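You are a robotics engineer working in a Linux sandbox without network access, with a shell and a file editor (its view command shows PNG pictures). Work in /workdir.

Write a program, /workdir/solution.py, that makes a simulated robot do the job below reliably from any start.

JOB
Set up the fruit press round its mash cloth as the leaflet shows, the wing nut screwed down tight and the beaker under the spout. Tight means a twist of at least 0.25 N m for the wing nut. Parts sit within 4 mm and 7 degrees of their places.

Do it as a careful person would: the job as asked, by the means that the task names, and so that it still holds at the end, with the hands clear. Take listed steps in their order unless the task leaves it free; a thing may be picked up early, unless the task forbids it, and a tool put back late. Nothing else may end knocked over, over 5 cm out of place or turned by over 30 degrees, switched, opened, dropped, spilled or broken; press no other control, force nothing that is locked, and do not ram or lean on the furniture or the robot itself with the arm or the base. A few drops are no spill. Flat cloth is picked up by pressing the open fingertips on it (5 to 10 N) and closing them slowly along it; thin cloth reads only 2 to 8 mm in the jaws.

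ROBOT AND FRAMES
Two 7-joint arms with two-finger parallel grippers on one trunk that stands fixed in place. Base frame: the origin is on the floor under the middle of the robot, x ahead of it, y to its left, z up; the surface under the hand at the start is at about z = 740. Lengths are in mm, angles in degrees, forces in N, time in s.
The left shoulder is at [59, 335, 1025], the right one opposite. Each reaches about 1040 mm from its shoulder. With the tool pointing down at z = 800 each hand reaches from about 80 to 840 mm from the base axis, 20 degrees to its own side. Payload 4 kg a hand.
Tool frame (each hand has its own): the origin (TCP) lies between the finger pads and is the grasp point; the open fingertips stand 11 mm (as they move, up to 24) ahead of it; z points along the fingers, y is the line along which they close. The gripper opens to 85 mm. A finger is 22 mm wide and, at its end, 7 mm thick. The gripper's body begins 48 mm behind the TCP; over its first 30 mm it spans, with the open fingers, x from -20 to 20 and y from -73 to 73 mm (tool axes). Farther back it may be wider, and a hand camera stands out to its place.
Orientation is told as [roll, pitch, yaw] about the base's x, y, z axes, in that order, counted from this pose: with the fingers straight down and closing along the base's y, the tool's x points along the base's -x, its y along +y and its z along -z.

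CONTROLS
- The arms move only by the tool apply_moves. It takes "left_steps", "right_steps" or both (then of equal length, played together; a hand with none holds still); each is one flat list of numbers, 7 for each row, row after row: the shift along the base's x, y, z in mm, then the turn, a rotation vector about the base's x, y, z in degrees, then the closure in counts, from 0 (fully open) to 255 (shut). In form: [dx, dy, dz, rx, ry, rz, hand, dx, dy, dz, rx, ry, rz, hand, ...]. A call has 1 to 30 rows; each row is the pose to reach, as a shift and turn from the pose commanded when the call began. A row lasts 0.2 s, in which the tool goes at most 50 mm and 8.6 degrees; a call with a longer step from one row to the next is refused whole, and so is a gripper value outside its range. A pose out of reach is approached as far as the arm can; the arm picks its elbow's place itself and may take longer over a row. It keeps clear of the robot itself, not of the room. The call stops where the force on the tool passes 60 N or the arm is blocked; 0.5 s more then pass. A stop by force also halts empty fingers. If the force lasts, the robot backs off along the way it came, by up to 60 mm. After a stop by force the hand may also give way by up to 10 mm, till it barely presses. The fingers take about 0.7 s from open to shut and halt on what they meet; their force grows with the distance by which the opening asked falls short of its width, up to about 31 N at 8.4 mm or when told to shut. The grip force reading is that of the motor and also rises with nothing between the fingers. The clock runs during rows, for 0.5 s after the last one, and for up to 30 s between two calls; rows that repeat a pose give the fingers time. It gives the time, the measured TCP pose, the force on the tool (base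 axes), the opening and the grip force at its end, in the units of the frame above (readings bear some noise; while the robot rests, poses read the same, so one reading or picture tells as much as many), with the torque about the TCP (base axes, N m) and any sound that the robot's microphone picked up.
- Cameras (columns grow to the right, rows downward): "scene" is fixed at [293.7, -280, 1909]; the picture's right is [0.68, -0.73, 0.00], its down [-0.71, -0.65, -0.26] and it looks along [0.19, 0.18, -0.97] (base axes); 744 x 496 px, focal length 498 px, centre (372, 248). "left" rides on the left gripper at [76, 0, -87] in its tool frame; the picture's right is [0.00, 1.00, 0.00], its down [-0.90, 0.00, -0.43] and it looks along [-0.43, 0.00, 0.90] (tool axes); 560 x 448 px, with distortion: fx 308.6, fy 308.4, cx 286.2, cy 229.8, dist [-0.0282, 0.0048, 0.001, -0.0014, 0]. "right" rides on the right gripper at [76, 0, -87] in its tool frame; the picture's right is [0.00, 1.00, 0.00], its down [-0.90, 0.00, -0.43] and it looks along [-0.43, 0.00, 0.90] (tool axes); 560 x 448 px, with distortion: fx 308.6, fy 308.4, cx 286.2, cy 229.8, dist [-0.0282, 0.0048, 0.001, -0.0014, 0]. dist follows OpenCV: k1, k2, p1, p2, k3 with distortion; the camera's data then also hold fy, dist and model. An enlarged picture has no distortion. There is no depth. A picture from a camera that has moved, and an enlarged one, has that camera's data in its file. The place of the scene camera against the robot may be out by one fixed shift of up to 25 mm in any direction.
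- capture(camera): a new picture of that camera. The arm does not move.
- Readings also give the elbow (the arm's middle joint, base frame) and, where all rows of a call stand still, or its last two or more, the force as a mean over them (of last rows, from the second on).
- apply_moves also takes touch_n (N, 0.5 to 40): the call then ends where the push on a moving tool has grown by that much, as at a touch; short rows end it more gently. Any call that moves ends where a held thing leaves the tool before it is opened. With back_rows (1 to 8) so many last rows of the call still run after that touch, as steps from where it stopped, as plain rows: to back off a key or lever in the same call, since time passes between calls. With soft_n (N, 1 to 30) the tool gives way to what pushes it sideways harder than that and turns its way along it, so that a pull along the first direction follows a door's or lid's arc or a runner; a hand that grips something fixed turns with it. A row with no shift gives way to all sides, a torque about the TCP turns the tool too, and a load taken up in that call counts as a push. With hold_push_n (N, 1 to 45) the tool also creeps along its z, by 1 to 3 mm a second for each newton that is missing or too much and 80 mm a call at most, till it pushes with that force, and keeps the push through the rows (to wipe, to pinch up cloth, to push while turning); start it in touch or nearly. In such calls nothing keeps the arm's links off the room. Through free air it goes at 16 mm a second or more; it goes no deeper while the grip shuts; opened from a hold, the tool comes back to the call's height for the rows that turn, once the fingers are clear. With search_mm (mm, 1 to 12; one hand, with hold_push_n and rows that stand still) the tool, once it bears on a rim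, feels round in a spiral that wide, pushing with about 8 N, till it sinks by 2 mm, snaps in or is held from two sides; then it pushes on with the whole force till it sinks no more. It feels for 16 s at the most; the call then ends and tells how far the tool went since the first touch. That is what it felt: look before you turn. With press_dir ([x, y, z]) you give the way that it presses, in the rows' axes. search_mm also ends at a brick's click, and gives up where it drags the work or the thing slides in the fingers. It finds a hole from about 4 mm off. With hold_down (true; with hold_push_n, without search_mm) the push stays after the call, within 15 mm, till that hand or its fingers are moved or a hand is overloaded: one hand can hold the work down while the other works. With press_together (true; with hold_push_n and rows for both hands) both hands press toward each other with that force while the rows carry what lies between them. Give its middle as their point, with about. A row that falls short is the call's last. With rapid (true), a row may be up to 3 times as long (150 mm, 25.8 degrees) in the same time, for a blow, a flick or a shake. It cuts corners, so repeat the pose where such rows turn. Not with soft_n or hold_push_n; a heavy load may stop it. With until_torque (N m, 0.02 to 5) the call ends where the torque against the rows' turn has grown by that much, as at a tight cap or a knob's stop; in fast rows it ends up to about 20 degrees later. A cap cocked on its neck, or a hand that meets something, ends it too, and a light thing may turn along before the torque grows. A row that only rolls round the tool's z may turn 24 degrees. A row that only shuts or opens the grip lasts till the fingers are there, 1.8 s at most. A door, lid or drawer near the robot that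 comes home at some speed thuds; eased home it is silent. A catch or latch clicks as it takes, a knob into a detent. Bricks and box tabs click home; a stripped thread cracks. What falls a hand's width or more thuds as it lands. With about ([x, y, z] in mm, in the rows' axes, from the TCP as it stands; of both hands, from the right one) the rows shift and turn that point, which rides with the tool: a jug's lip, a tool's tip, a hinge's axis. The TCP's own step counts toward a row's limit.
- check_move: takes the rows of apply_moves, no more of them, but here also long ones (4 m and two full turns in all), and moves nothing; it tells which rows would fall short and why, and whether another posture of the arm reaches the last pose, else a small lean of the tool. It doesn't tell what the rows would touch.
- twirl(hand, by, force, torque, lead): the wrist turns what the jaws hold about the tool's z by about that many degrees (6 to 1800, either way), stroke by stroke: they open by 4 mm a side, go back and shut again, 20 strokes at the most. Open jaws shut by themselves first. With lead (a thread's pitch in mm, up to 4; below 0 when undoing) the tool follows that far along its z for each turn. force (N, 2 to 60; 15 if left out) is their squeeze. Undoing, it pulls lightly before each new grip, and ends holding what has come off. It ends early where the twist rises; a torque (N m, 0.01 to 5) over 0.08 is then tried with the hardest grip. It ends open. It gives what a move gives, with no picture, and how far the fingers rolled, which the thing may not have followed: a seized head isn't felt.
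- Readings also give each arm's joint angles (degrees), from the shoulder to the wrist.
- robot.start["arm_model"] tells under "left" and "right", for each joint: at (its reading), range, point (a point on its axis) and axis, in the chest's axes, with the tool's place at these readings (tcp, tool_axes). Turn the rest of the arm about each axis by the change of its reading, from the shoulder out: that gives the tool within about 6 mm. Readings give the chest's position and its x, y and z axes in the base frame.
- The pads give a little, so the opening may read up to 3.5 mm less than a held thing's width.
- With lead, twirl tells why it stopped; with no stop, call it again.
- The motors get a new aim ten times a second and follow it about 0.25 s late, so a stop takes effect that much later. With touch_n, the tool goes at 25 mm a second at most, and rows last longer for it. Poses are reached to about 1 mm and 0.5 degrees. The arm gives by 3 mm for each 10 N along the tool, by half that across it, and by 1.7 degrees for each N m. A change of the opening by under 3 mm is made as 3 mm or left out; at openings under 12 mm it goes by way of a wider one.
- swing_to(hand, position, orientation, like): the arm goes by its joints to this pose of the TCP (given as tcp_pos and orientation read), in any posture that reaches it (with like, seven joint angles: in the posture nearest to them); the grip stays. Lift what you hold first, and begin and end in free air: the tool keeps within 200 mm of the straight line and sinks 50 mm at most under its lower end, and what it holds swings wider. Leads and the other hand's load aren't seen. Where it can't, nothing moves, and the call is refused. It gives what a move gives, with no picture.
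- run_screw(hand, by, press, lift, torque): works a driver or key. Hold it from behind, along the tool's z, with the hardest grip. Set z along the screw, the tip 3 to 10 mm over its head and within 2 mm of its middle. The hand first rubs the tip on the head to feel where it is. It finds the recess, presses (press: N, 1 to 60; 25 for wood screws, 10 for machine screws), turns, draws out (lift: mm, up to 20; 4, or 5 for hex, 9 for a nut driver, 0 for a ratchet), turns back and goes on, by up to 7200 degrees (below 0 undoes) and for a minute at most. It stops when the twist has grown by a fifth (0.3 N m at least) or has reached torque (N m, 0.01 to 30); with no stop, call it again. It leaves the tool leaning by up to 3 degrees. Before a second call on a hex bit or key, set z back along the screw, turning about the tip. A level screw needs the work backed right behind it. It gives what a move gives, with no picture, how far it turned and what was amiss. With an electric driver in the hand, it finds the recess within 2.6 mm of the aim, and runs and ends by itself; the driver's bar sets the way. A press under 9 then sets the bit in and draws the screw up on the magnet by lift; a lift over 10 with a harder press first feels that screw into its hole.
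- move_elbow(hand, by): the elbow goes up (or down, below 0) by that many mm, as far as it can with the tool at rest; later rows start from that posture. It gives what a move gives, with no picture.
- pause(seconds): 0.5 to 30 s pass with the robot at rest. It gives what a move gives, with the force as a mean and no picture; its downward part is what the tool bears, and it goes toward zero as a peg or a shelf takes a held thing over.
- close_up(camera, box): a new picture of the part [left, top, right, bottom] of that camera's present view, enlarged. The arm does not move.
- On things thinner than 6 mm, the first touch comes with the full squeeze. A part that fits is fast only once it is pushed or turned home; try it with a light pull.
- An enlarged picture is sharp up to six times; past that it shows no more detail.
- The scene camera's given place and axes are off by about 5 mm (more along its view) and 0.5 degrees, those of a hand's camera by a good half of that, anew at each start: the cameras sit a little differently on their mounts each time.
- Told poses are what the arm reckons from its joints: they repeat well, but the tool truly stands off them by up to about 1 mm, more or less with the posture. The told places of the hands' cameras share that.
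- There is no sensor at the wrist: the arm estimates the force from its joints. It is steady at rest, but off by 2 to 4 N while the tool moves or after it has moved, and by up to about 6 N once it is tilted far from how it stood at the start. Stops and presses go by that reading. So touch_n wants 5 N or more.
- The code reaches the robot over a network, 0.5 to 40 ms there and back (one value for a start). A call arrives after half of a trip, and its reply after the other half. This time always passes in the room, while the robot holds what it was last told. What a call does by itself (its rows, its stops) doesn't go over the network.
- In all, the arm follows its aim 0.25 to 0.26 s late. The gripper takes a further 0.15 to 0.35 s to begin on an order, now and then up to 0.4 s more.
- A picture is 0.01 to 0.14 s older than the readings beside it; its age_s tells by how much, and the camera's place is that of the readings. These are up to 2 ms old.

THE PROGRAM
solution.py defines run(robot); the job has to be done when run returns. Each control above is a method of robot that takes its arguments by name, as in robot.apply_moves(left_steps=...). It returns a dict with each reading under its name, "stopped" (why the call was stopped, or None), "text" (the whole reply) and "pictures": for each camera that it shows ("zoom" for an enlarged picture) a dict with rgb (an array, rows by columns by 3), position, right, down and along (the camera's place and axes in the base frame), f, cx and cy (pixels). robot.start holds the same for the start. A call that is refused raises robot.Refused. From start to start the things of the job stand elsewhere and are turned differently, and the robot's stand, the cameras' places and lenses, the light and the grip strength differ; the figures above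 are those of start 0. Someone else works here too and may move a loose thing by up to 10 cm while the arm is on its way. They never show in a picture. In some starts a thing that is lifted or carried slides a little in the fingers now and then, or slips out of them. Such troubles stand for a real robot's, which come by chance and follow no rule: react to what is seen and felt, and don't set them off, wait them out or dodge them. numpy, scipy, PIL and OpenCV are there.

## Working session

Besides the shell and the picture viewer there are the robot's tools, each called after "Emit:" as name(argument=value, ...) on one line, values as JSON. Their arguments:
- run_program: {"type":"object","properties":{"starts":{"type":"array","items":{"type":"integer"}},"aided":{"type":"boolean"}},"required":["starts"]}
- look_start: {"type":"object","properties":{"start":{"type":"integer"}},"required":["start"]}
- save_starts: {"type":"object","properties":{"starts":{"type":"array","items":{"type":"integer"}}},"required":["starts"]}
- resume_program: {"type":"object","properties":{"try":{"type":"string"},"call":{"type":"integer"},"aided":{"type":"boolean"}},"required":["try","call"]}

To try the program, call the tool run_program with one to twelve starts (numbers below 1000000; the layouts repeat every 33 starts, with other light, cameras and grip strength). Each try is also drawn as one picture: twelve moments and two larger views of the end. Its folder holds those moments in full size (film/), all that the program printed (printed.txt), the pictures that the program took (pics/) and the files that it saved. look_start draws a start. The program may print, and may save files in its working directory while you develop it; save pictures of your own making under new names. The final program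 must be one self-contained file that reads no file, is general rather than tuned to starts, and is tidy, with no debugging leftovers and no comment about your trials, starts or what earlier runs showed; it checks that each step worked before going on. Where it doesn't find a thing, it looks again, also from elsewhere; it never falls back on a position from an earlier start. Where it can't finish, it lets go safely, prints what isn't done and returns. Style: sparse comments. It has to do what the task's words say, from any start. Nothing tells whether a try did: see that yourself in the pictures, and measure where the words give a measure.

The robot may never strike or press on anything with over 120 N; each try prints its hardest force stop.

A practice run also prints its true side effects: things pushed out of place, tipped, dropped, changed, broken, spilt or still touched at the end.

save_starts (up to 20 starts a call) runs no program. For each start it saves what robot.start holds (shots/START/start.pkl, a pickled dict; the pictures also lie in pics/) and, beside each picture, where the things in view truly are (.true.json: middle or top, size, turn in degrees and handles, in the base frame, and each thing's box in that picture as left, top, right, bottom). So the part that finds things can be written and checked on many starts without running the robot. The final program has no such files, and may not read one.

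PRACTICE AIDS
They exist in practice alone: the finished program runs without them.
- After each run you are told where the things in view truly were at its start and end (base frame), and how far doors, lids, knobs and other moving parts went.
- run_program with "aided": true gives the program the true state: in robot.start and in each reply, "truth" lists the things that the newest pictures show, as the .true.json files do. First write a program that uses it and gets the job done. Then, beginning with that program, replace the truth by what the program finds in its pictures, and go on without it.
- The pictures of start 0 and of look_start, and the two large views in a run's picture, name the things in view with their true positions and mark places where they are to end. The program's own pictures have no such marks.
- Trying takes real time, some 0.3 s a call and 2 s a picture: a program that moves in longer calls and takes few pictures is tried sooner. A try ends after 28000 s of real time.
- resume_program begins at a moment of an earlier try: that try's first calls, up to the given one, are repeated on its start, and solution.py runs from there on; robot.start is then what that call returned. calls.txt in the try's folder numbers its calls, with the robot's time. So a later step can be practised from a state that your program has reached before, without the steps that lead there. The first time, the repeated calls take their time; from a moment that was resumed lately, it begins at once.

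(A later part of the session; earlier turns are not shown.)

```bash
cd /workdir; cat src/10_geom.py src/20_parts.py src/25_hand.py
```

```text
"""Sets up the fruit press: basket, staples, boards, blocks, plate, wing nut and beaker."""
import contextlib
import functools
import itertools
import re

import cv2
import numpy as np
from numpy.linalg import inv as inverse
from scipy.ndimage import map_coordinates
from scipy.sparse.csgraph import dijkstra
from scipy.spatial import ConvexHull, cKDTree
from scipy.spatial.transform import Rotation

TABLE = 740.0
FAR = 72.0
UP = np.array([0.0, 0.0, 1.0])
DOWNWARD = np.diag([-1.0, 1.0, -1.0])
np.set_printoptions(suppress=True, linewidth=200, precision=2)  # dev
note = print  # dev
sketch = mark = lambda *a, **k: None  # dev


# ---------------------------------------------------------------- poses (4 x 4, mm and degrees)

def unit(v):
    v = np.asarray(v, float)
    return v / np.maximum(np.linalg.norm(v, axis=-1, keepdims=True), 1e-12)


def shift(x=0.0, y=0.0, z=0.0):
    T = np.eye(4)
    T[:3, 3] = x, y, z
    return T


def turn(x=0.0, y=0.0, z=0.0):
    T = np.eye(4)
    T[:3, :3] = Rotation.from_rotvec([x, y, z], degrees=True).as_matrix()
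    return T


def apply(T, points):
    return np.asarray(points, float) @ T[:3, :3].T + T[:3, 3]


def difference(A, B):
    """Shift and rotation vector, in the base's axes, that take pose A to pose B."""
    return np.r_[B[:3, 3] - A[:3, 3], Rotation.from_matrix(B[:3, :3] @ A[:3, :3].T).as_rotvec(degrees=True)]


def moved(T, step):
    out = turn(*step[3:]) @ T
    out[:3, 3] = T[:3, 3] + step[:3]
    return out


def raised(T, dz):
    return shift(z=dz) @ T


def heading(T):
    return np.degrees(np.arctan2(T[1, 0], T[0, 0]))


def tilt(T):
    return np.degrees(np.arccos(np.clip(T[2, 2], -1, 1)))


def wrap(angle, period=360.0):
    return (angle + period / 2) % period - period / 2


def arc(radius, start=0.0, end=360.0, count=36, centre=(0.0, 0.0)):
    a = np.radians(np.linspace(start, end, count, endpoint=end - start != 360))
    return np.c_[radius * np.cos(a), radius * np.sin(a)] + centre


def rectangle(x0, x1, y0, y1):
    return np.array([[x0, y0], [x1, y0], [x1, y1], [x0, y1]], float)


# ---------------------------------------------------------------- shapes

class Shape:
    """A rigid thing: samples of its edges, for fitting, and convex solids, for hiding and outlines."""

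    def __init__(self, spacing=2.0):
        self.spacing = spacing
        self.rows, self.solids, self.paints = [], [], []

    def edge(self, a, b, n1, n2, soft=False):
        a, b = np.asarray(a, float), np.asarray(b, float)
        length = np.linalg.norm(b - a)
        count = max(1, int(round(length / self.spacing)))
        for s in (np.arange(count) + 0.5) / count:
            self.rows.append(np.r_[a + s * (b - a), unit(b - a), n1, n2, soft, length / count])

    def prism(self, outline, z0, z1, T=np.eye(4), paint=None, edges="tbs"):
        """Outline (anticlockwise; clockwise for a hole) drawn out along z, with top, bottom and side edges."""
        outline = np.asarray(outline, float)
        low, high = (apply(T, np.c_[outline, np.full(len(outline), z)]) for z in (z0, z1))
        axis = T[:3, 2]
        normals = unit(np.cross(np.roll(low, -1, 0) - low, axis))
        for i in range(len(outline)):
            j = (i + 1) % len(outline)
            if "t" in edges:
                self.edge(high[i], high[j], normals[i], axis)
            if "b" in edges:
                self.edge(low[i], low[j], normals[i], -axis)
            if "s" in edges:
                self.edge(low[j], high[j], normals[i], normals[j], normals[i] @ normals[j] > 0.9)
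        if paint:
            self.solid(np.r_[low, high], paint)

    def solid(self, corners, paint):
        self.solids.append(np.asarray(corners, float))
        self.paints.append(paint)

    def finish(self):
        rows = np.array(self.rows).reshape(-1, 14)
        self.points, self.tangents, self.n1, self.n2 = (rows[:, i:i + 3] for i in (0, 3, 6, 9))
        self.soft, self.lengths = rows[:, 12] > 0, rows[:, 13]
        planes = [np.unique(ConvexHull(s).equations.round(5), axis=0) for s in self.solids]
        self.planes = np.concatenate(planes)
        self.firsts = np.cumsum([0] + [len(p) for p in planes[:-1]])
        self.corners = np.concatenate(self.solids)
        ends = np.cumsum([len(s) for s in self.solids])
        self.parts = [slice(end - len(s), end) for end, s in zip(ends, self.solids)]
        self.low, self.high = self.corners.min(0), self.corners.max(0)
        self.middle = (self.low + self.high) / 2
        self.radius = np.linalg.norm(self.corners - self.middle, axis=1).max()
        return self

    def resting(self, pose):
        """The pose, turned like this one, in which the shape stands over the origin and touches z = 0."""
        return shift(*-apply(pose, self.middle)[:2], -apply(pose, self.corners)[:, 2].min()) @ pose

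    def hides(self, points, eye, margin=0.0):
        """Whether the solids, grown by margin, lie between these points and the eye (own frame)."""
        depth = points @ self.planes[:, :3].T + self.planes[:, 3] - margin
        rate = (eye - points) @ self.planes[:, :3].T
        t = -depth / np.where(np.abs(rate) < 1e-9, 1e-9, rate)
        enter = np.maximum.reduceat(np.where(rate <= -1e-9, t, 0.0), self.firsts, axis=1)
        leave = np.minimum.reduceat(np.where(rate > -1e-9, t, 1.0), self.firsts, axis=1)
        return (np.maximum(enter, 0) < np.minimum(leave, 1)).any(1)

    def field(self):
        """A grid of the distance to the solids, out to FAR, and its spacing."""
        step = max(1.5, self.radius / 65)
        grid = np.full(((self.high - self.low + 2 * FAR) / step).astype(int) + 2, FAR, np.float32)
        for corners, planes in zip(self.solids, np.split(self.planes.astype(np.float32), self.firsts[1:])):
            first, last = (corners.min(0) - self.low) // step, (corners.max(0) - self.low + 2 * FAR) // step + 1
            box = tuple(slice(int(a), int(b)) for a, b in zip(first, last))
            x, y, z = ((axis * step + low - FAR).astype(np.float32) for axis, low in zip(np.ogrid[box], self.low))
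            depth = functools.reduce(np.maximum, ((a * x + b * y) + (c * z + d) for a, b, c, d in planes))
            out = [np.maximum(np.maximum(c.min() - axis, axis - c.max()), 0) for axis, c in zip((x, y, z), corners.T)]
            beyond = np.sqrt(out[0] ** 2 + out[1] ** 2 + out[2] ** 2)
            grid[box] = np.minimum(grid[box], np.where(beyond > 0, np.maximum(depth, beyond), depth))
        return grid, step

    def distance(self, points):
        """A lower bound of the distance from the points (own frame) to the solids."""
        grid, step = self.field
        return map_coordinates(grid, ((points - self.low + FAR) / step).T, order=1, cval=FAR)

    def facing(self, eye):
        """Indices of the edge samples that an eye (own frame) can see."""
        sight = unit(eye - self.points)
        a, b = (sight * self.n1).sum(1), (sight * self.n2).sum(1)
        show = np.where(self.soft, a * b < 0, np.maximum(a, b) > 0.05)
        show &= np.abs((sight * self.tangents).sum(1)) < 0.97
        index = np.flatnonzero(show)
        lifted = self.points[index] + 0.3 * unit(self.n1[index] + self.n2[index])
        return index[~self.hides(lifted, eye, -0.05)]


# ---------------------------------------------------------------- the parts (z up, origin at the bottom)

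ON_EDGE = turn(x=90)
TRAY_FLOOR, CLOTH_TOP, SPINDLE_TOP = 78.0, 148.0, 246.0
LUG_HOLE, LUG_TOP = np.array([10.0, 76.0]), 84.0
NOTCH, BATTEN_TOP = 24.0, 26.0
BEAKER_SPOT = np.array([0.0, -126.0, 14.0])


def base_shape():
    """Origin on the spindle's axis; the spout points along -y."""
    shape = Shape(5.0)
    shape.prism(rectangle(-115, 115, -165, 110), 0, 12, paint="wood", edges="ts")
    shape.prism(rectangle(-113, 113, -163, 108), 0, 14, paint="wood", edges="")
    for angle in (90, 210, 330):
        shape.prism(rectangle(78, 112, -12, 12), 14, 18, turn(z=angle), "red", edges="")
        shape.prism(rectangle(74, 96, -8, 8), 18, 74, turn(z=angle), "red", edges="")
    shape.prism(arc(94, count=24), 73, TRAY_FLOOR, paint="red", edges="")
    outer, inner = arc(97, -85, 265, 25), arc(92, -85, 265, 25)
    for k in range(24):
        shape.prism([inner[k], outer[k], outer[k + 1], inner[k + 1]], TRAY_FLOOR, 93, paint="red", edges="")
    shape.prism(np.r_[arc(96.9, -85, 265, 61), arc(91.6, 265, -85, 61)], TRAY_FLOOR, 93, edges="t")
    shape.prism(rectangle(-9.5, 9.5, -112.5, -95), 75, 86, paint="red", edges="ts")
    shape.solid(np.r_[np.c_[arc(53.2, count=20), np.full(20, TRAY_FLOOR)], np.c_[arc(53.2, count=20), np.full(20, 138)],
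                      np.c_[arc(47, count=20), np.full(20, CLOTH_TOP)]], "cloth")
    shape.spacing = 2.0
    shape.prism(arc(6.9, count=24), CLOTH_TOP, SPINDLE_TOP - 3, paint="steel", edges="s")
    shape.prism(arc(5.2, count=16), SPINDLE_TOP - 3, SPINDLE_TOP + 0.4, paint="steel", edges="t")
    return shape.finish()


def basket_shape():
    """Origin on the basket's axis; the middle stave stands on +x."""
    shape = Shape(3.0)
    for k in range(-3, 4):
        shape.prism(rectangle(56.3, 63.1, -10.4, 10.4), 0, 92, turn(z=25.2 * k), "wood")
    hoop = arc(63.9, -86, 86, 15)
    for z0, z1 in ((12, 26), (69, 83)):
        for a, b in zip(hoop, hoop[1:]):
            shape.prism([0.98 * a, a, b, 0.98 * b], z0, z1, paint="steel", edges="")
            for z, way in ((z0, -UP), (z1, UP)):
                shape.edge(np.r_[a, z], np.r_[b, z], np.r_[unit(a + b), 0], way)
    shape.spacing = 1.5
    for k in (1, -1):
        add_lug(shape, shift(*LUG_HOLE * [1, k], LUG_TOP) @ turn(z=90 - 90 * k))
    return shape.finish()


def add_lug(shape, T=np.eye(4)):
    """Origin at the mouth of the hole; the lug points along +y."""
    shape.prism(rectangle(-8, 8, -11.5, 7.9), -10.8, 0, T, "steel")
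    shape.prism(arc(3.35, count=16)[::-1], -10.8, 0, T, edges="t")
    return shape


def add_bar(shape, z0, z1, notched_below, T):
    top = [(40, z1), (33.5, z1), (32, z1 - 3), (16, z1 - 3), (14.5, z1)]
    top += [(-x, z) for x, z in top[::-1]]
    bottom = [(-x, z0 + z1 - z) for x, z in top] if notched_below else [(-40, z0), (40, z0)]
    shape.prism(bottom + top, -7, 7, T @ ON_EDGE)
    shape.prism(rectangle(-40, 40, z0 + 3 * notched_below, z1 - 3), -7, 7, T @ ON_EDGE, "wood", edges="")
    for x0, x1 in ((-40, -33.5), (-14.5, 14.5), (33.5, 40)):
        shape.prism(rectangle(x0, x1, z0, z1), -7, 7, T @ ON_EDGE, "wood", edges="")


def board_shape():
    """Origin at the middle of the full disc; the round side is +x."""
    shape = Shape(2.0)
    rim = arc(55, -89.5, 89.5, 25)
    shape.prism(np.r_[rim, [(0.4, 8), (7.8, 8), (7.8, -8), (0.4, -8)]], 0, 11.8)
    shape.prism(arc(55, -81.8, 81.8, 15), 0, 11.8, paint="wood", edges="")
    for k in (1, -1):
        shape.prism(rectangle(0.4, 8, *sorted((8 * k, 54.5 * k))), 0, 11.8, paint="wood", edges="")
    add_bar(shape, 11.8, BATTEN_TOP, False, shift(NOTCH) @ turn(z=90))
    return shape.finish()


def block_shape():
    shape = Shape(1.5)
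    add_bar(shape, 0, 20, True, np.eye(4))
    return shape.finish()


def plate_shape():
    shape = Shape()
    shape.prism(arc(37, count=48), 0, 8, paint="red")
    shape.prism(arc(15, count=32), 8, 20, paint="red")
    shape.prism(arc(7.8, count=24)[::-1], 0, 20, edges="t")
    return shape.finish()


def nut_shape():
    shape = Shape(1.2)
    shape.prism(arc(13.8, count=32), 0, 18, paint="dark")
    shape.prism(arc(8.4, count=24)[::-1], 0, 18, edges="t")
    for angle in (0, 180):
        wing = [(12.5, 3.8), (35.4, 9.4), (39.5, 25.7), (31, 29.5), (12.5, 16)]
        shape.prism(wing, -3.85, 3.85, turn(z=angle) @ ON_EDGE, "dark")
    return shape.finish()


def staple_shape():
    """Origin under the middle of the head."""
    shape = Shape(0.8)
    side = [(1.8, 0), (3, 1.2), (3, 14.8), (1.8, 16)]
    shape.prism(side + [(-y, z) for y, z in side[::-1]], -14.8, 14.8, turn(z=90) @ ON_EDGE, "green")
    for x in (-10, 10):
        shape.prism(arc(2.0, count=16, centre=(x, 0)), -22, 0, paint="steel", edges="sb")
    return shape.finish()


def box_shape(outline, height, spacing=100.0):
    shape = Shape(spacing)
    shape.prism(outline, 0, height, paint="wood")
    return shape.finish()


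def beaker_shape():
    shape = Shape()
    shape.prism(arc(25), 0, 49.8, edges="bs")
    shape.prism(arc(25), 0, 3, paint="white", edges="")
    ring = arc(1, count=18)
    for a, b in zip(ring, np.roll(ring, -1, 0)):
        shape.prism([22 * a, 25 * a, 25 * b, 22 * b], 3, 49.8, paint="white", edges="")
        shape.prism([21.9 * a, 25.8 * a, 25.8 * b, 21.9 * b], 49.8, 52.5, paint="blue", edges="")
    shape.prism(arc(25.8), 49.8, 52.5, edges="tb")
    shape.prism(arc(21.9)[::-1], 49.8, 52.5, edges="t")
    return shape.finish()


def leaflet_shape():
    """Origin at the middle of the sheet's lower edge; it leans back along +x."""
    shape = Shape(8.0)
    shape.prism(rectangle(0, 3, -212, 212), 0, 299, turn(y=30), "paper")
    return shape.finish()


class Kind:
    """A sort of thing: its shape, telling colours, the turn after which it looks the same, and its count.

    Its bed is the turn that lays it on its side, for those that can wait like that.
    """

    def __init__(self, name, shape, paints, period, count, least_area, least_score=0.3, bed=np.eye(4)):
        self.name, self.shape, self.paints, self.bed = name, shape, paints, bed
        self.period, self.count, self.least_area, self.least_score = period, count, least_area, least_score

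    def marks(self):
        """The corners of the solids that have its telling colours."""
        return np.concatenate([s for s, paint in zip(self.shape.solids, self.shape.paints) if paint in self.paints])


BASE = Kind("press base", base_shape(), ["red", "wood"], 360, 1, 6000, 0.12)
LEAFLET = Kind("leaflet", leaflet_shape(), ["paper"], 360, 1, 15000, 0.12)
BASKET = Kind("basket half", basket_shape(), ["wood"], 360, 2, 1200, 0.22, turn(y=90))
HOLDER = Kind("staple block", box_shape(rectangle(-58, 58, -20, 20), 30, 2.5), ["wood"], 180, 1, 2000, 0.4)
BOARD = Kind("half board", board_shape(), ["wood"], 360, 2, 2000)
BLOCK = Kind("notched block", block_shape(), ["wood"], 180, 4, 500, 0.24, ON_EDGE)
PLATE = Kind("pressure plate", plate_shape(), ["red"], 15, 1, 1500)
BEAKER = Kind("beaker", beaker_shape(), ["blue"], 15, 1, 40, 0.2, turn(x=89))
NUT = Kind("wing nut", nut_shape(), ["dark"], 180, 1, 300, 0.15, ON_EDGE)
STAPLE = Kind("staple", staple_shape(), ["green"], 180, 2, 60, 0.2, ON_EDGE)
LUG = Kind("lug", add_lug(Shape(0.8)).finish(), [], 360, 0, 0)
UNSEEN = Kind("whatever stands on the table", box_shape(rectangle(380, 1200, -800, 800), 265), [], 360, 0, 0)
LOOSE = (BASKET, HOLDER, BOARD, PLATE, BLOCK, BEAKER, NUT)


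class Thing:
    def __init__(self, kind, pose):
        self.kind, self.shape, self.pose = kind, kind.shape, pose
        self.place, self.bad_grips = None, []

    @property
    def middle(self):
        return apply(self.pose, self.shape.middle)

    @property
    def toppled(self):
        return min(tilt(self.pose @ same) for same in likenesses(self.kind)) > 25


def likenesses(kind):
    """The turns of a part after which it looks the same."""
    turns = [turn(z=yaw) for yaw in range(0, 360, kind.period)]
    flip = shift(z=kind.shape.high[2]) @ turn(x=180)
    return turns + [T @ flip for T in turns] if kind in (BLOCK, HOLDER) else turns


# ---------------------------------------------------------------- the robot's own geometry

SHOULDER = np.array([60.0, 330.0, 1024.7])
UPPER_ARM, FOREARM, HAND_LENGTH = 421.0, 314.3, 309.5
LENS = np.array([76.0, 0.0, -87.0])
LENS_TILT = 25.5
OPEN = 85.2
SIDES = {"left": 1, "right": -1}


def fingertip(gap):
    """How far the fingertips stand ahead of the TCP at this opening."""
    return np.sqrt(57.0 ** 2 - (37.0 - (OPEN - gap) / 2) ** 2) - 32.4


def finger_outlines(gap):
    """Outlines in the tool's (y, z), with their half widths along x, of one finger's pieces."""
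    y, z = gap / 2, fingertip(gap)
    swing = np.radians(45.0 * (OPEN - gap) / OPEN - 7)
    knuckle = np.array([30.6 + 31.7 * np.cos(swing), -83.0 + 31.7 * np.sin(swing)])
    joint = np.array([y + 6.0, z - 44.0])
    return [(rectangle(y, y + 7, z - 37.5, z), 11.0),
            (rectangle(y + 7, y + 13.5, z - 42, z - 6.5), 8.5),
            (np.array([(y + 13.5, z - 39), (y + 13.5, z - 54), (y + 28, z - 54), (y + 28, z - 44.5)]), 13.5),
            (np.r_[arc(6.5, count=8, centre=(y + 25, z - 50)), arc(6.5, count=8, centre=knuckle)], 13.5),
            (np.r_[arc(6.0, count=8, centre=joint), arc(6.0, count=8, centre=(13, -77))], 15.5)]


@functools.lru_cache(maxsize=None)
def gripper_shape(gap):
    """The fingers as the hand's own camera sees them."""
    shape = Shape(1.5)
    for side in (0, 180):
        frame = turn(z=side) @ turn(z=90) @ turn(x=90)
        for outline, half in finger_outlines(gap):
            shape.prism(outline, -half, half, frame, "dark", edges="")
    shape.prism(rectangle(-20, 20, -38, 38), -100, -48, paint="dark", edges="")
    return shape.finish()


@functools.lru_cache(maxsize=None)
def gripper_balls(gap):
    """Balls (x, y, z, radius) in the tool's frame that stand for the hand, its camera and the wrist."""
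    balls = []
    for outline, half in finger_outlines(gap):
        ring = outline[ConvexHull(outline).vertices]
        for a, b in zip(ring, np.roll(ring, -1, 0)):
            for s in np.arange(0, 1, 1 / np.ceil(np.linalg.norm(b - a) / 8)):
                y, z = a + s * (b - a)
                balls += [(x, k * y, z, 0) for x in (-half, 0, half) for k in (1, -1)]
    for z, width, half in ((-54, 18, 13.5), (-66, 27, 13.5), (-78, 35, 13.5), (-92, 32, 10)):
        balls += [(x, y, z, 6) for x in (-half, half) for y in np.linspace(-width, width, 7)]
    balls += [(x, y, -108, 9) for x, y in arc(29, count=12)]
    balls += [(-44, y, z, 13) for y in (-7, 7) for z in (-93, -116)]
    balls += [(82, 0, -100, 22), (55, 0, -116, 9), (60, -22, -160, 28), (60, 22, -160, 28)]
    balls += [(0, 0, -z, 42) for z in range(140, 320, 28)]
    return np.array(balls, float)


def posture(side, poses):
    """Wrist distance, the last three joint angles and the elbow for these tool poses, elbow up."""
    mirror = np.array([1.0, side, 1.0])
    axes = poses[..., :3, :3] * mirror[:, None] * mirror
    wrist = poses[..., :3, 3] * mirror - HAND_LENGTH * axes[..., 2] - SHOULDER
    span = np.linalg.norm(wrist, axis=-1)
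    out = unit(wrist)
    rise = unit(UP - out[..., 2:] * out)
    cos = np.clip((UPPER_ARM ** 2 + span ** 2 - FOREARM ** 2) / (2 * UPPER_ARM * span), -1, 1)[..., None]
    elbow = UPPER_ARM * (cos * out + np.sqrt(1 - cos ** 2) * rise)
    fore, hinge = unit(wrist - elbow), np.cross(rise, out)
    local = np.stack([np.cross(hinge, fore), hinge, fore], -2) @ (axes * [-1, -1, 1])
    roll = np.degrees(np.arctan2(local[..., 1, 2], local[..., 0, 2]))
    bend = np.degrees(np.arccos(np.clip(local[..., 2, 2], -1, 1)))
    spin = np.degrees(np.arctan2(local[..., 2, 1], -local[..., 2, 0]))
    return span, roll, bend, spin, (elbow + SHOULDER) * mirror


def strain(side, poses, in_passing=False):
    """Zero for a pose that comes easily to the arm, one at the edge of what it should be asked."""
    span, roll, bend, spin, _ = posture(side, poses)
    terms = [np.interp(span, (660, 718, 726, 729, 800), (0, 0.9, 1, 1.12, 3)), (310 - span) / 40,
             (bend - 100) / 12, (35 - bend) / 20, (np.abs(roll) - 70) / 35]
    if in_passing:
        return np.maximum(np.max(terms, axis=0), 0) / 1.12
    return np.maximum(np.max(terms + [(np.abs(spin) - 140) / 27], axis=0), 0)


def bearing(side, position):
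    return np.degrees(np.arctan2(position[..., 1] - side * SHOULDER[1], position[..., 0] - SHOULDER[0]))


def to_course(side, pose, last_joint=None):
    """Position, spin and lean of a pose; the spin counts from the wrist's stop, so blends never cross it."""
    pointing = pose[:3, 2]
    lean = Rotation.from_rotvec(unit(np.cross(-UP, pointing)) * np.arccos(np.clip(-pointing[2], -1, 1)))
    yaw = heading(lean.inv().as_matrix() @ pose[:3, :3] @ DOWNWARD)
    rough = 180 - side * (posture(side, pose)[3] if last_joint is None else last_joint)
    spin = rough + wrap(yaw - bearing(side, pose[:3, 3]) - rough)
    return np.r_[pose[:3, 3], spin, (lean.as_rotvec(degrees=True) @ turn(z=yaw)[:3, :3])[:2]]


def from_course(side, courses):
    courses = np.atleast_2d(courses)
    yaw = courses[:, 3] + bearing(side, courses[:, :3])
    turns = (Rotation.from_rotvec(yaw[:, None] * UP, degrees=True)
             * Rotation.from_rotvec(np.c_[courses[:, 4:], np.zeros(len(courses))], degrees=True))
    poses = np.tile(np.eye(4), (len(courses), 1, 1))
    poses[:, :3, :3] = turns.as_matrix() @ DOWNWARD
    poses[:, :3, 3] = courses[:, :3]
    return poses


def tool_pose(position, yaw, pitch=0.0):
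    pose = shift(*position) @ turn(z=yaw) @ turn(y=pitch)
    pose[:3, :3] = pose[:3, :3] @ DOWNWARD
    return pose


def viewpoint(target, distance, yaw, elevation, above_centre=8.0):
    """The tool pose whose camera looks at the target from this distance, heading and elevation."""
    pose = tool_pose((0, 0, 0), yaw, LENS_TILT - 90 + elevation - above_centre)
    eye = target - distance * (turn(z=yaw) @ turn(y=elevation))[:3, 0]
    pose[:3, 3] = eye - pose[:3, :3] @ LENS
    return pose
```

```bash
cd /workdir; cat src/30_view.py; cat src/45_places.py
```

```text
# ---------------------------------------------------------------- pictures

def ramp(x, low, high):
    return np.clip((x - low) / (high - low), 0, 1)


def contrast(change):
    """The size of a change of colour, with hue counting for more than brightness."""
    grey = change.mean(-1, keepdims=True)
    return np.sqrt(grey[..., 0] ** 2 + 2.0 * ((change - grey) ** 2).sum(-1))


class Camera:
    """What has been learnt of a camera: how it sits on its mount, where the tool is, and its colour cast."""

    def __init__(self):
        self.mount, self.tool_offsets, self.casts = np.eye(4), [], []

    @property
    def tool(self):
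        first = self.tool_offsets[0]
        return moved(first, np.mean([difference(first, offset) for offset in self.tool_offsets[:8]], 0))


class View:
    """A picture and the pose of its camera, whose axes are right, down and along."""

    def __init__(self, picture, camera, enlarged=False):
        self.camera, self.enlarged = camera, enlarged
        self.rgb = np.asarray(picture["rgb"])
        self.height, self.width = self.rgb.shape[:2]
        self.told = np.eye(4)
        axes = np.array([picture[k] for k in ("right", "down", "along")], float).T
        self.told[:3, :3] = Rotation.from_matrix(axes).as_matrix()
        self.told[:3, 3] = picture["position"]
        self.focal = np.array([picture["f"], picture.get("fy", picture["f"])], float)
        self.centre = np.array([picture["cx"], picture["cy"]], float)
        self.dist = picture.get("dist")
        self.tones = cv2.GaussianBlur(self.rgb.astype(np.float32) + 4, (0, 0), 0.8)
        self.screens, self.edge_cache = [], {}

    @property
    def pose(self):
        return self.told @ self.camera.mount

    @property
    def eye(self):
        return self.pose[:3, 3]

    def project(self, points):
        local = apply(inverse(self.pose), points)
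        x, y = np.moveaxis(local[..., :2] / np.maximum(local[..., 2:], 1.0), -1, 0)
        if self.dist is not None:
            k1, k2, p1, p2, k3 = self.dist
            r2 = np.minimum(x * x + y * y, 3.0)
            g = 1 + r2 * (k1 + r2 * (k2 + r2 * k3))
            x, y = (x * g + 2 * p1 * x * y + p2 * (r2 + 2 * x * x), y * g + p1 * (r2 + 2 * y * y) + 2 * p2 * x * y)
        return np.stack([x, y], -1) * self.focal + self.centre

    def scale(self, point):
        """Pixels to the millimetre at this point."""
        return self.focal[0] / max((point - self.eye) @ self.pose[:3, 2], 30.0)

    def ray(self, pixel):
        """The direction in which this pixel looks."""
        aim = np.array(pixel, float)
        for _ in range(3):
            ray = self.pose[:3, :3] @ np.r_[(aim - self.centre) / self.focal, 1]
            aim += pixel - self.project(self.eye + 100 * ray)
        return unit(ray)

    def at_height(self, pixel, z):
        """The point at this height that shows in this pixel."""
        ray = self.ray(pixel)
        return self.eye + ray * (z - self.eye[2]) / min(ray[2], -1e-3)

    def inside(self, pixels, border=2):
        return ((pixels > border) & (pixels < [self.width - border, self.height - border])).all(-1)

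    def read(self, image, pixels):
        grid = (pixels - 0.5).astype(np.float32)
        return cv2.remap(image, grid[..., 0], grid[..., 1], cv2.INTER_LINEAR, borderMode=cv2.BORDER_REPLICATE)

    def hidden(self, points, screens):
        out = np.zeros(len(points), bool)
        for shape, pose, margin in screens:
            back = inverse(pose)
            local, eye = apply(back, points), apply(back, self.eye)
            sight = eye - local
            along = np.clip(((shape.middle - local) * sight).sum(1) / (sight * sight).sum(1), 0, 1)
            near = np.linalg.norm(local + along[:, None] * sight - shape.middle, axis=1) < shape.radius + margin
            near &= ~out
            if near.any():
                out[near] = shape.hides(local[near], eye, margin)
        return out

    def visible(self, shape, pose, screens=()):
        index = shape.facing(apply(inverse(pose), self.eye))
        points = apply(pose, shape.points[index])
        ahead = (points - self.eye) @ self.pose[:3, 2] > 20
        keep = ahead & self.inside(self.project(points))
        index, points = index[keep], points[keep]
        return index[~self.hidden(points, list(screens) + self.screens)]

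    def profiles(self, shape, pose, index, reach):
        """Pixels and normals of these edge samples, and contrast and brightness across each, pixel by pixel."""
        points = apply(pose, shape.points[index])
        pixels = self.project(points)
        along = unit(self.project(points + 0.5 * shape.tangents[index] @ pose[:3, :3].T) - pixels)
        across = along[:, ::-1] * [1, -1]
        grid = pixels[:, None] + np.arange(-reach - 1, reach + 2)[:, None] * across[:, None]
        tones = sum(self.read(self.tones, grid + s * along[:, None]) for s in (-1.5, 0, 1.5)) / 3
        return pixels, across, contrast((tones[:, 2:] - tones[:, :-2]) / 2), tones[:, 1:-1].mean(2)

    def edge_maps(self, tolerance):
        """For eight directions, how surely (out of 255) an edge runs that way within this many pixels."""
        if 0 not in self.edge_cache:
            dx, dy = (cv2.Sobel(np.sqrt(self.tones), cv2.CV_32F, *order) / 8 for order in ((1, 0), (0, 1)))
            angles = np.arange(8, dtype=np.float32) * np.float32(np.pi / 8)
            strength = np.array([contrast(dy * np.cos(a) - dx * np.sin(a)) for a in angles])
            sureness = ramp(strength, 0.08, 0.6) * (strength / (strength.max(0) + 1e-6)) ** 6
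            self.edge_cache[0] = (255 * sureness).astype(np.uint8)
        if tolerance not in self.edge_cache:
            disc = cv2.getStructuringElement(cv2.MORPH_ELLIPSE, (2 * tolerance + 1,) * 2)
            self.edge_cache[tolerance] = np.array([cv2.GaussianBlur(cv2.dilate(m, disc), (0, 0), 0.6 * tolerance)
                                                   for m in self.edge_cache[0]])
        return self.edge_cache[tolerance]

    def learn_cast(self):
        """The table's colour, taken from the bluer part of what lies at its height."""
        grid = np.mgrid[400:800:8, -500:500:8, TABLE:TABLE + 1].reshape(3, -1).T
        grid = grid[self.inside(self.project(grid))]
        grid = grid[~self.hidden(grid, self.screens)]
        if len(grid) > 200:
            tones = self.read(cv2.blur(self.rgb, (5, 5)), self.project(grid)[None])[0] + 8.0
            warmth = tones[:, 0] / tones[:, 2]
            low, high = np.percentile(warmth, [10, 40])
            self.camera.casts.append(np.median(tones[(warmth >= low) & (warmth <= high)], 0))

    def colours(self):
        """For each paint, how likely each pixel is to show it."""
        smooth = cv2.GaussianBlur(self.rgb.astype(np.float32), (0, 0), 0.6) + 8
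        tones = np.log(smooth / np.median(self.camera.casts, 0).astype(np.float32))
        light, rg, gb = tones.mean(2), tones[..., 0] - tones[..., 1], tones[..., 1] - tones[..., 2]
        red = ramp(rg - gb, 0.2, 0.4)
        green = ramp(-rg, 0.1, 0.25) * ramp(gb, 0.05, 0.2)
        bleached = 0.14 * ramp(smooth.max(2), 215, 255)
        wood = ramp(rg + gb + bleached, 0.27, 0.45) * (1 - red) * (1 - green)
        blue = ramp(-rg - gb, 0.1, 0.3)
        plain = (1 - red) * (1 - green) * (1 - wood) * (1 - blue)
        table = (plain > 0.5) & (np.abs(light) < 0.45)
        light = light - (np.median(light[table]) if table.any() else 0)
        share, around, hue = (cv2.blur(plain * image, (91, 91)) for image in (1, light, rg))
        shade = np.minimum(around / (share + 0.01), 0) - light
        warmer = ramp(cv2.GaussianBlur(plain * (rg - hue / (share + 0.01)), (0, 0), 1.2), 0.004, 0.022)
        warmer *= ramp(-cv2.GaussianBlur((red + wood) * ramp(light, -0.9, -0.5), (0, 0), 3), -0.1, -0.02)
        dark = plain * (0.55 * ramp(shade, 0.2, 0.55) * (1 - warmer) + warmer * ramp(shade, -0.1, 0.2))
        return dict(red=red, green=green, wood=wood, blue=blue, dark=dark,
                    paper=np.maximum(ramp(light, 0.1, 0.3), red + wood))

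    def paint(self, shape, pose, canvas, inks, scale=1.0, corner=(0, 0)):
        """Fills the outline of each solid on the canvas with its ink, the lowest first."""
        points = apply(pose, shape.corners)
        depths = (points - self.eye) @ self.pose[:3, 2]
        pixels = ((self.project(points) - corner) * scale - 0.5).clip(-4000, 4000)
        pixels = np.round(pixels * 16).astype(np.int32)
        for k in np.argsort([points[part, 2].mean() for part in shape.parts]):
            part = shape.parts[k]
            if depths[part].max() > 25:
                cv2.fillConvexPoly(canvas, cv2.convexHull(pixels[part][depths[part] > 5]), inks[k], shift=4)
        return canvas

    def clear_of(self, screens, paints=None):
        """One where neither the fingers nor these things show; with paints, only what looks like those counts."""
        free = np.ones((self.height, self.width), np.uint8)
        for shape, pose, _ in sorted(screens, key=lambda screen: screen[1][2, 3]):
            self.paint(shape, pose, free, [int(bool(paints) and paint not in (*paints, "paper", "cloth"))
                                           for paint in shape.paints])
        for shape, pose, _ in self.screens:
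            self.paint(shape, pose, free, [0] * len(shape.parts))
        return cv2.erode(free, np.ones((5, 5), np.uint8)).astype(np.float32)

    def blobs(self, paint, free):
        """Middle, longer side and area, in pixels, of each patch of this paint."""
        marked = (self.colours[paint] * free > 0.5).astype(np.uint8)
        marked = cv2.morphologyEx(marked, cv2.MORPH_CLOSE, np.ones((5, 5), np.uint8))
        return [(np.array([left + width / 2, top + height / 2]), max(width, height), area)
                for left, top, width, height, area in cv2.connectedComponentsWithStats(marked)[2][1:] if area > 10]


# ---------------------------------------------------------------- the leaflet's places, in the base's frame

class Place:
    """A part's pose in the press, its possible ways there through the air, and its way on while it slides in."""

    def __init__(self, name, kind, pose, ways_in, entry=((0, 0, 0),)):
        self.name, self.kind, self.pose = name, kind, pose
        self.ways_in, self.entry = np.array(ways_in, float), np.array(entry, float)

    def spots(self, press):
        turns = [turn(z=yaw) for yaw in range(0, 360, 15)] if self.kind is NUT else likenesses(self.kind)
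        poses, axes = press.pose @ self.pose @ np.array(turns), press.pose[:3, :3].T
        return [Spot(poses, way_in @ axes, self.entry @ axes, self, press) for way_in in self.ways_in]


def pair(name, kind, pose, ways_in, entry=((0, 0, 0),)):
    """Two places opposite each other."""
    return [Place(name, kind, T @ pose, apply(T, ways_in), apply(T, entry)) for T in (turn(z=0), turn(z=180))]


LAYER = CLOTH_TOP + BATTEN_TOP - 6
NUT_SEAT = LAYER + 54
STEPS = [
    pair("basket half", BASKET, shift(z=TRAY_FLOOR), [[(out + 4, 0, 50), (out, 0, 22), (2.5, 0, 19)] for out in (30, 12)],
         [(2.5, 0, 9), (0.5, 0, 4), (0.3, 0, 0)]),
    pair("staple", STAPLE, shift(0, LUG_HOLE[1], TRAY_FLOOR + LUG_TOP), [[(0, out, 55), (0, 0, 27)] for out in (8, 0)]),
    pair("half board", BOARD, shift(z=CLOTH_TOP), [[(out + 3, 0, 47), (out, 0, 30), (0.3, 0, 27)] for out in (25, 12)],
         [(0.3, 0, 20), (1.2, 0, 16), (1.2, 0, 7), (0.5, 0, 2)]),
    pair("lower block", BLOCK, shift(0, NOTCH, LAYER), [[(0, out, 35), (0, 0, 11)] for out in (16, 4)]),
    pair("upper block", BLOCK, shift(NOTCH, 0, LAYER + 14) @ turn(z=90), [[(out, 0, 35), (0, 0, 11)] for out in (16, 4)]),
    [Place("pressure plate", PLATE, shift(z=LAYER + 34), [[(0, 0, 62), (0, 0, 47)]])],
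    [Place("wing nut", NUT, shift(z=SPINDLE_TOP - 12.5), [[(0, 0, 33), (0, 0, 18)]])],
    [Place("beaker", BEAKER, shift(*BEAKER_SPOT),
           [[(x, y, 32), (x, y, 6), (0, 0, 5)] for x, y in ((0, -19), (36, -4), (-36, -4))])]]


def misfit(place, pose):
    """How far, in mm and degrees, a part with this pose in the base's frame is from its place."""
    middle = shift(*place.kind.shape.middle)
    steps = np.array([difference(place.pose @ same @ middle, pose @ middle) for same in likenesses(place.kind)])
    if place.kind in (PLATE, NUT, BEAKER):
        steps = np.array([[*steps[0, :3], tilt(pose), 0, 0]])
    if place.kind is NUT:
        steps[:, 2] -= steps[:, 2].clip(NUT_SEAT - place.pose[2, 3], 0)
    return min(np.linalg.norm(steps.reshape(-1, 2, 3), axis=2), key=sum)
```

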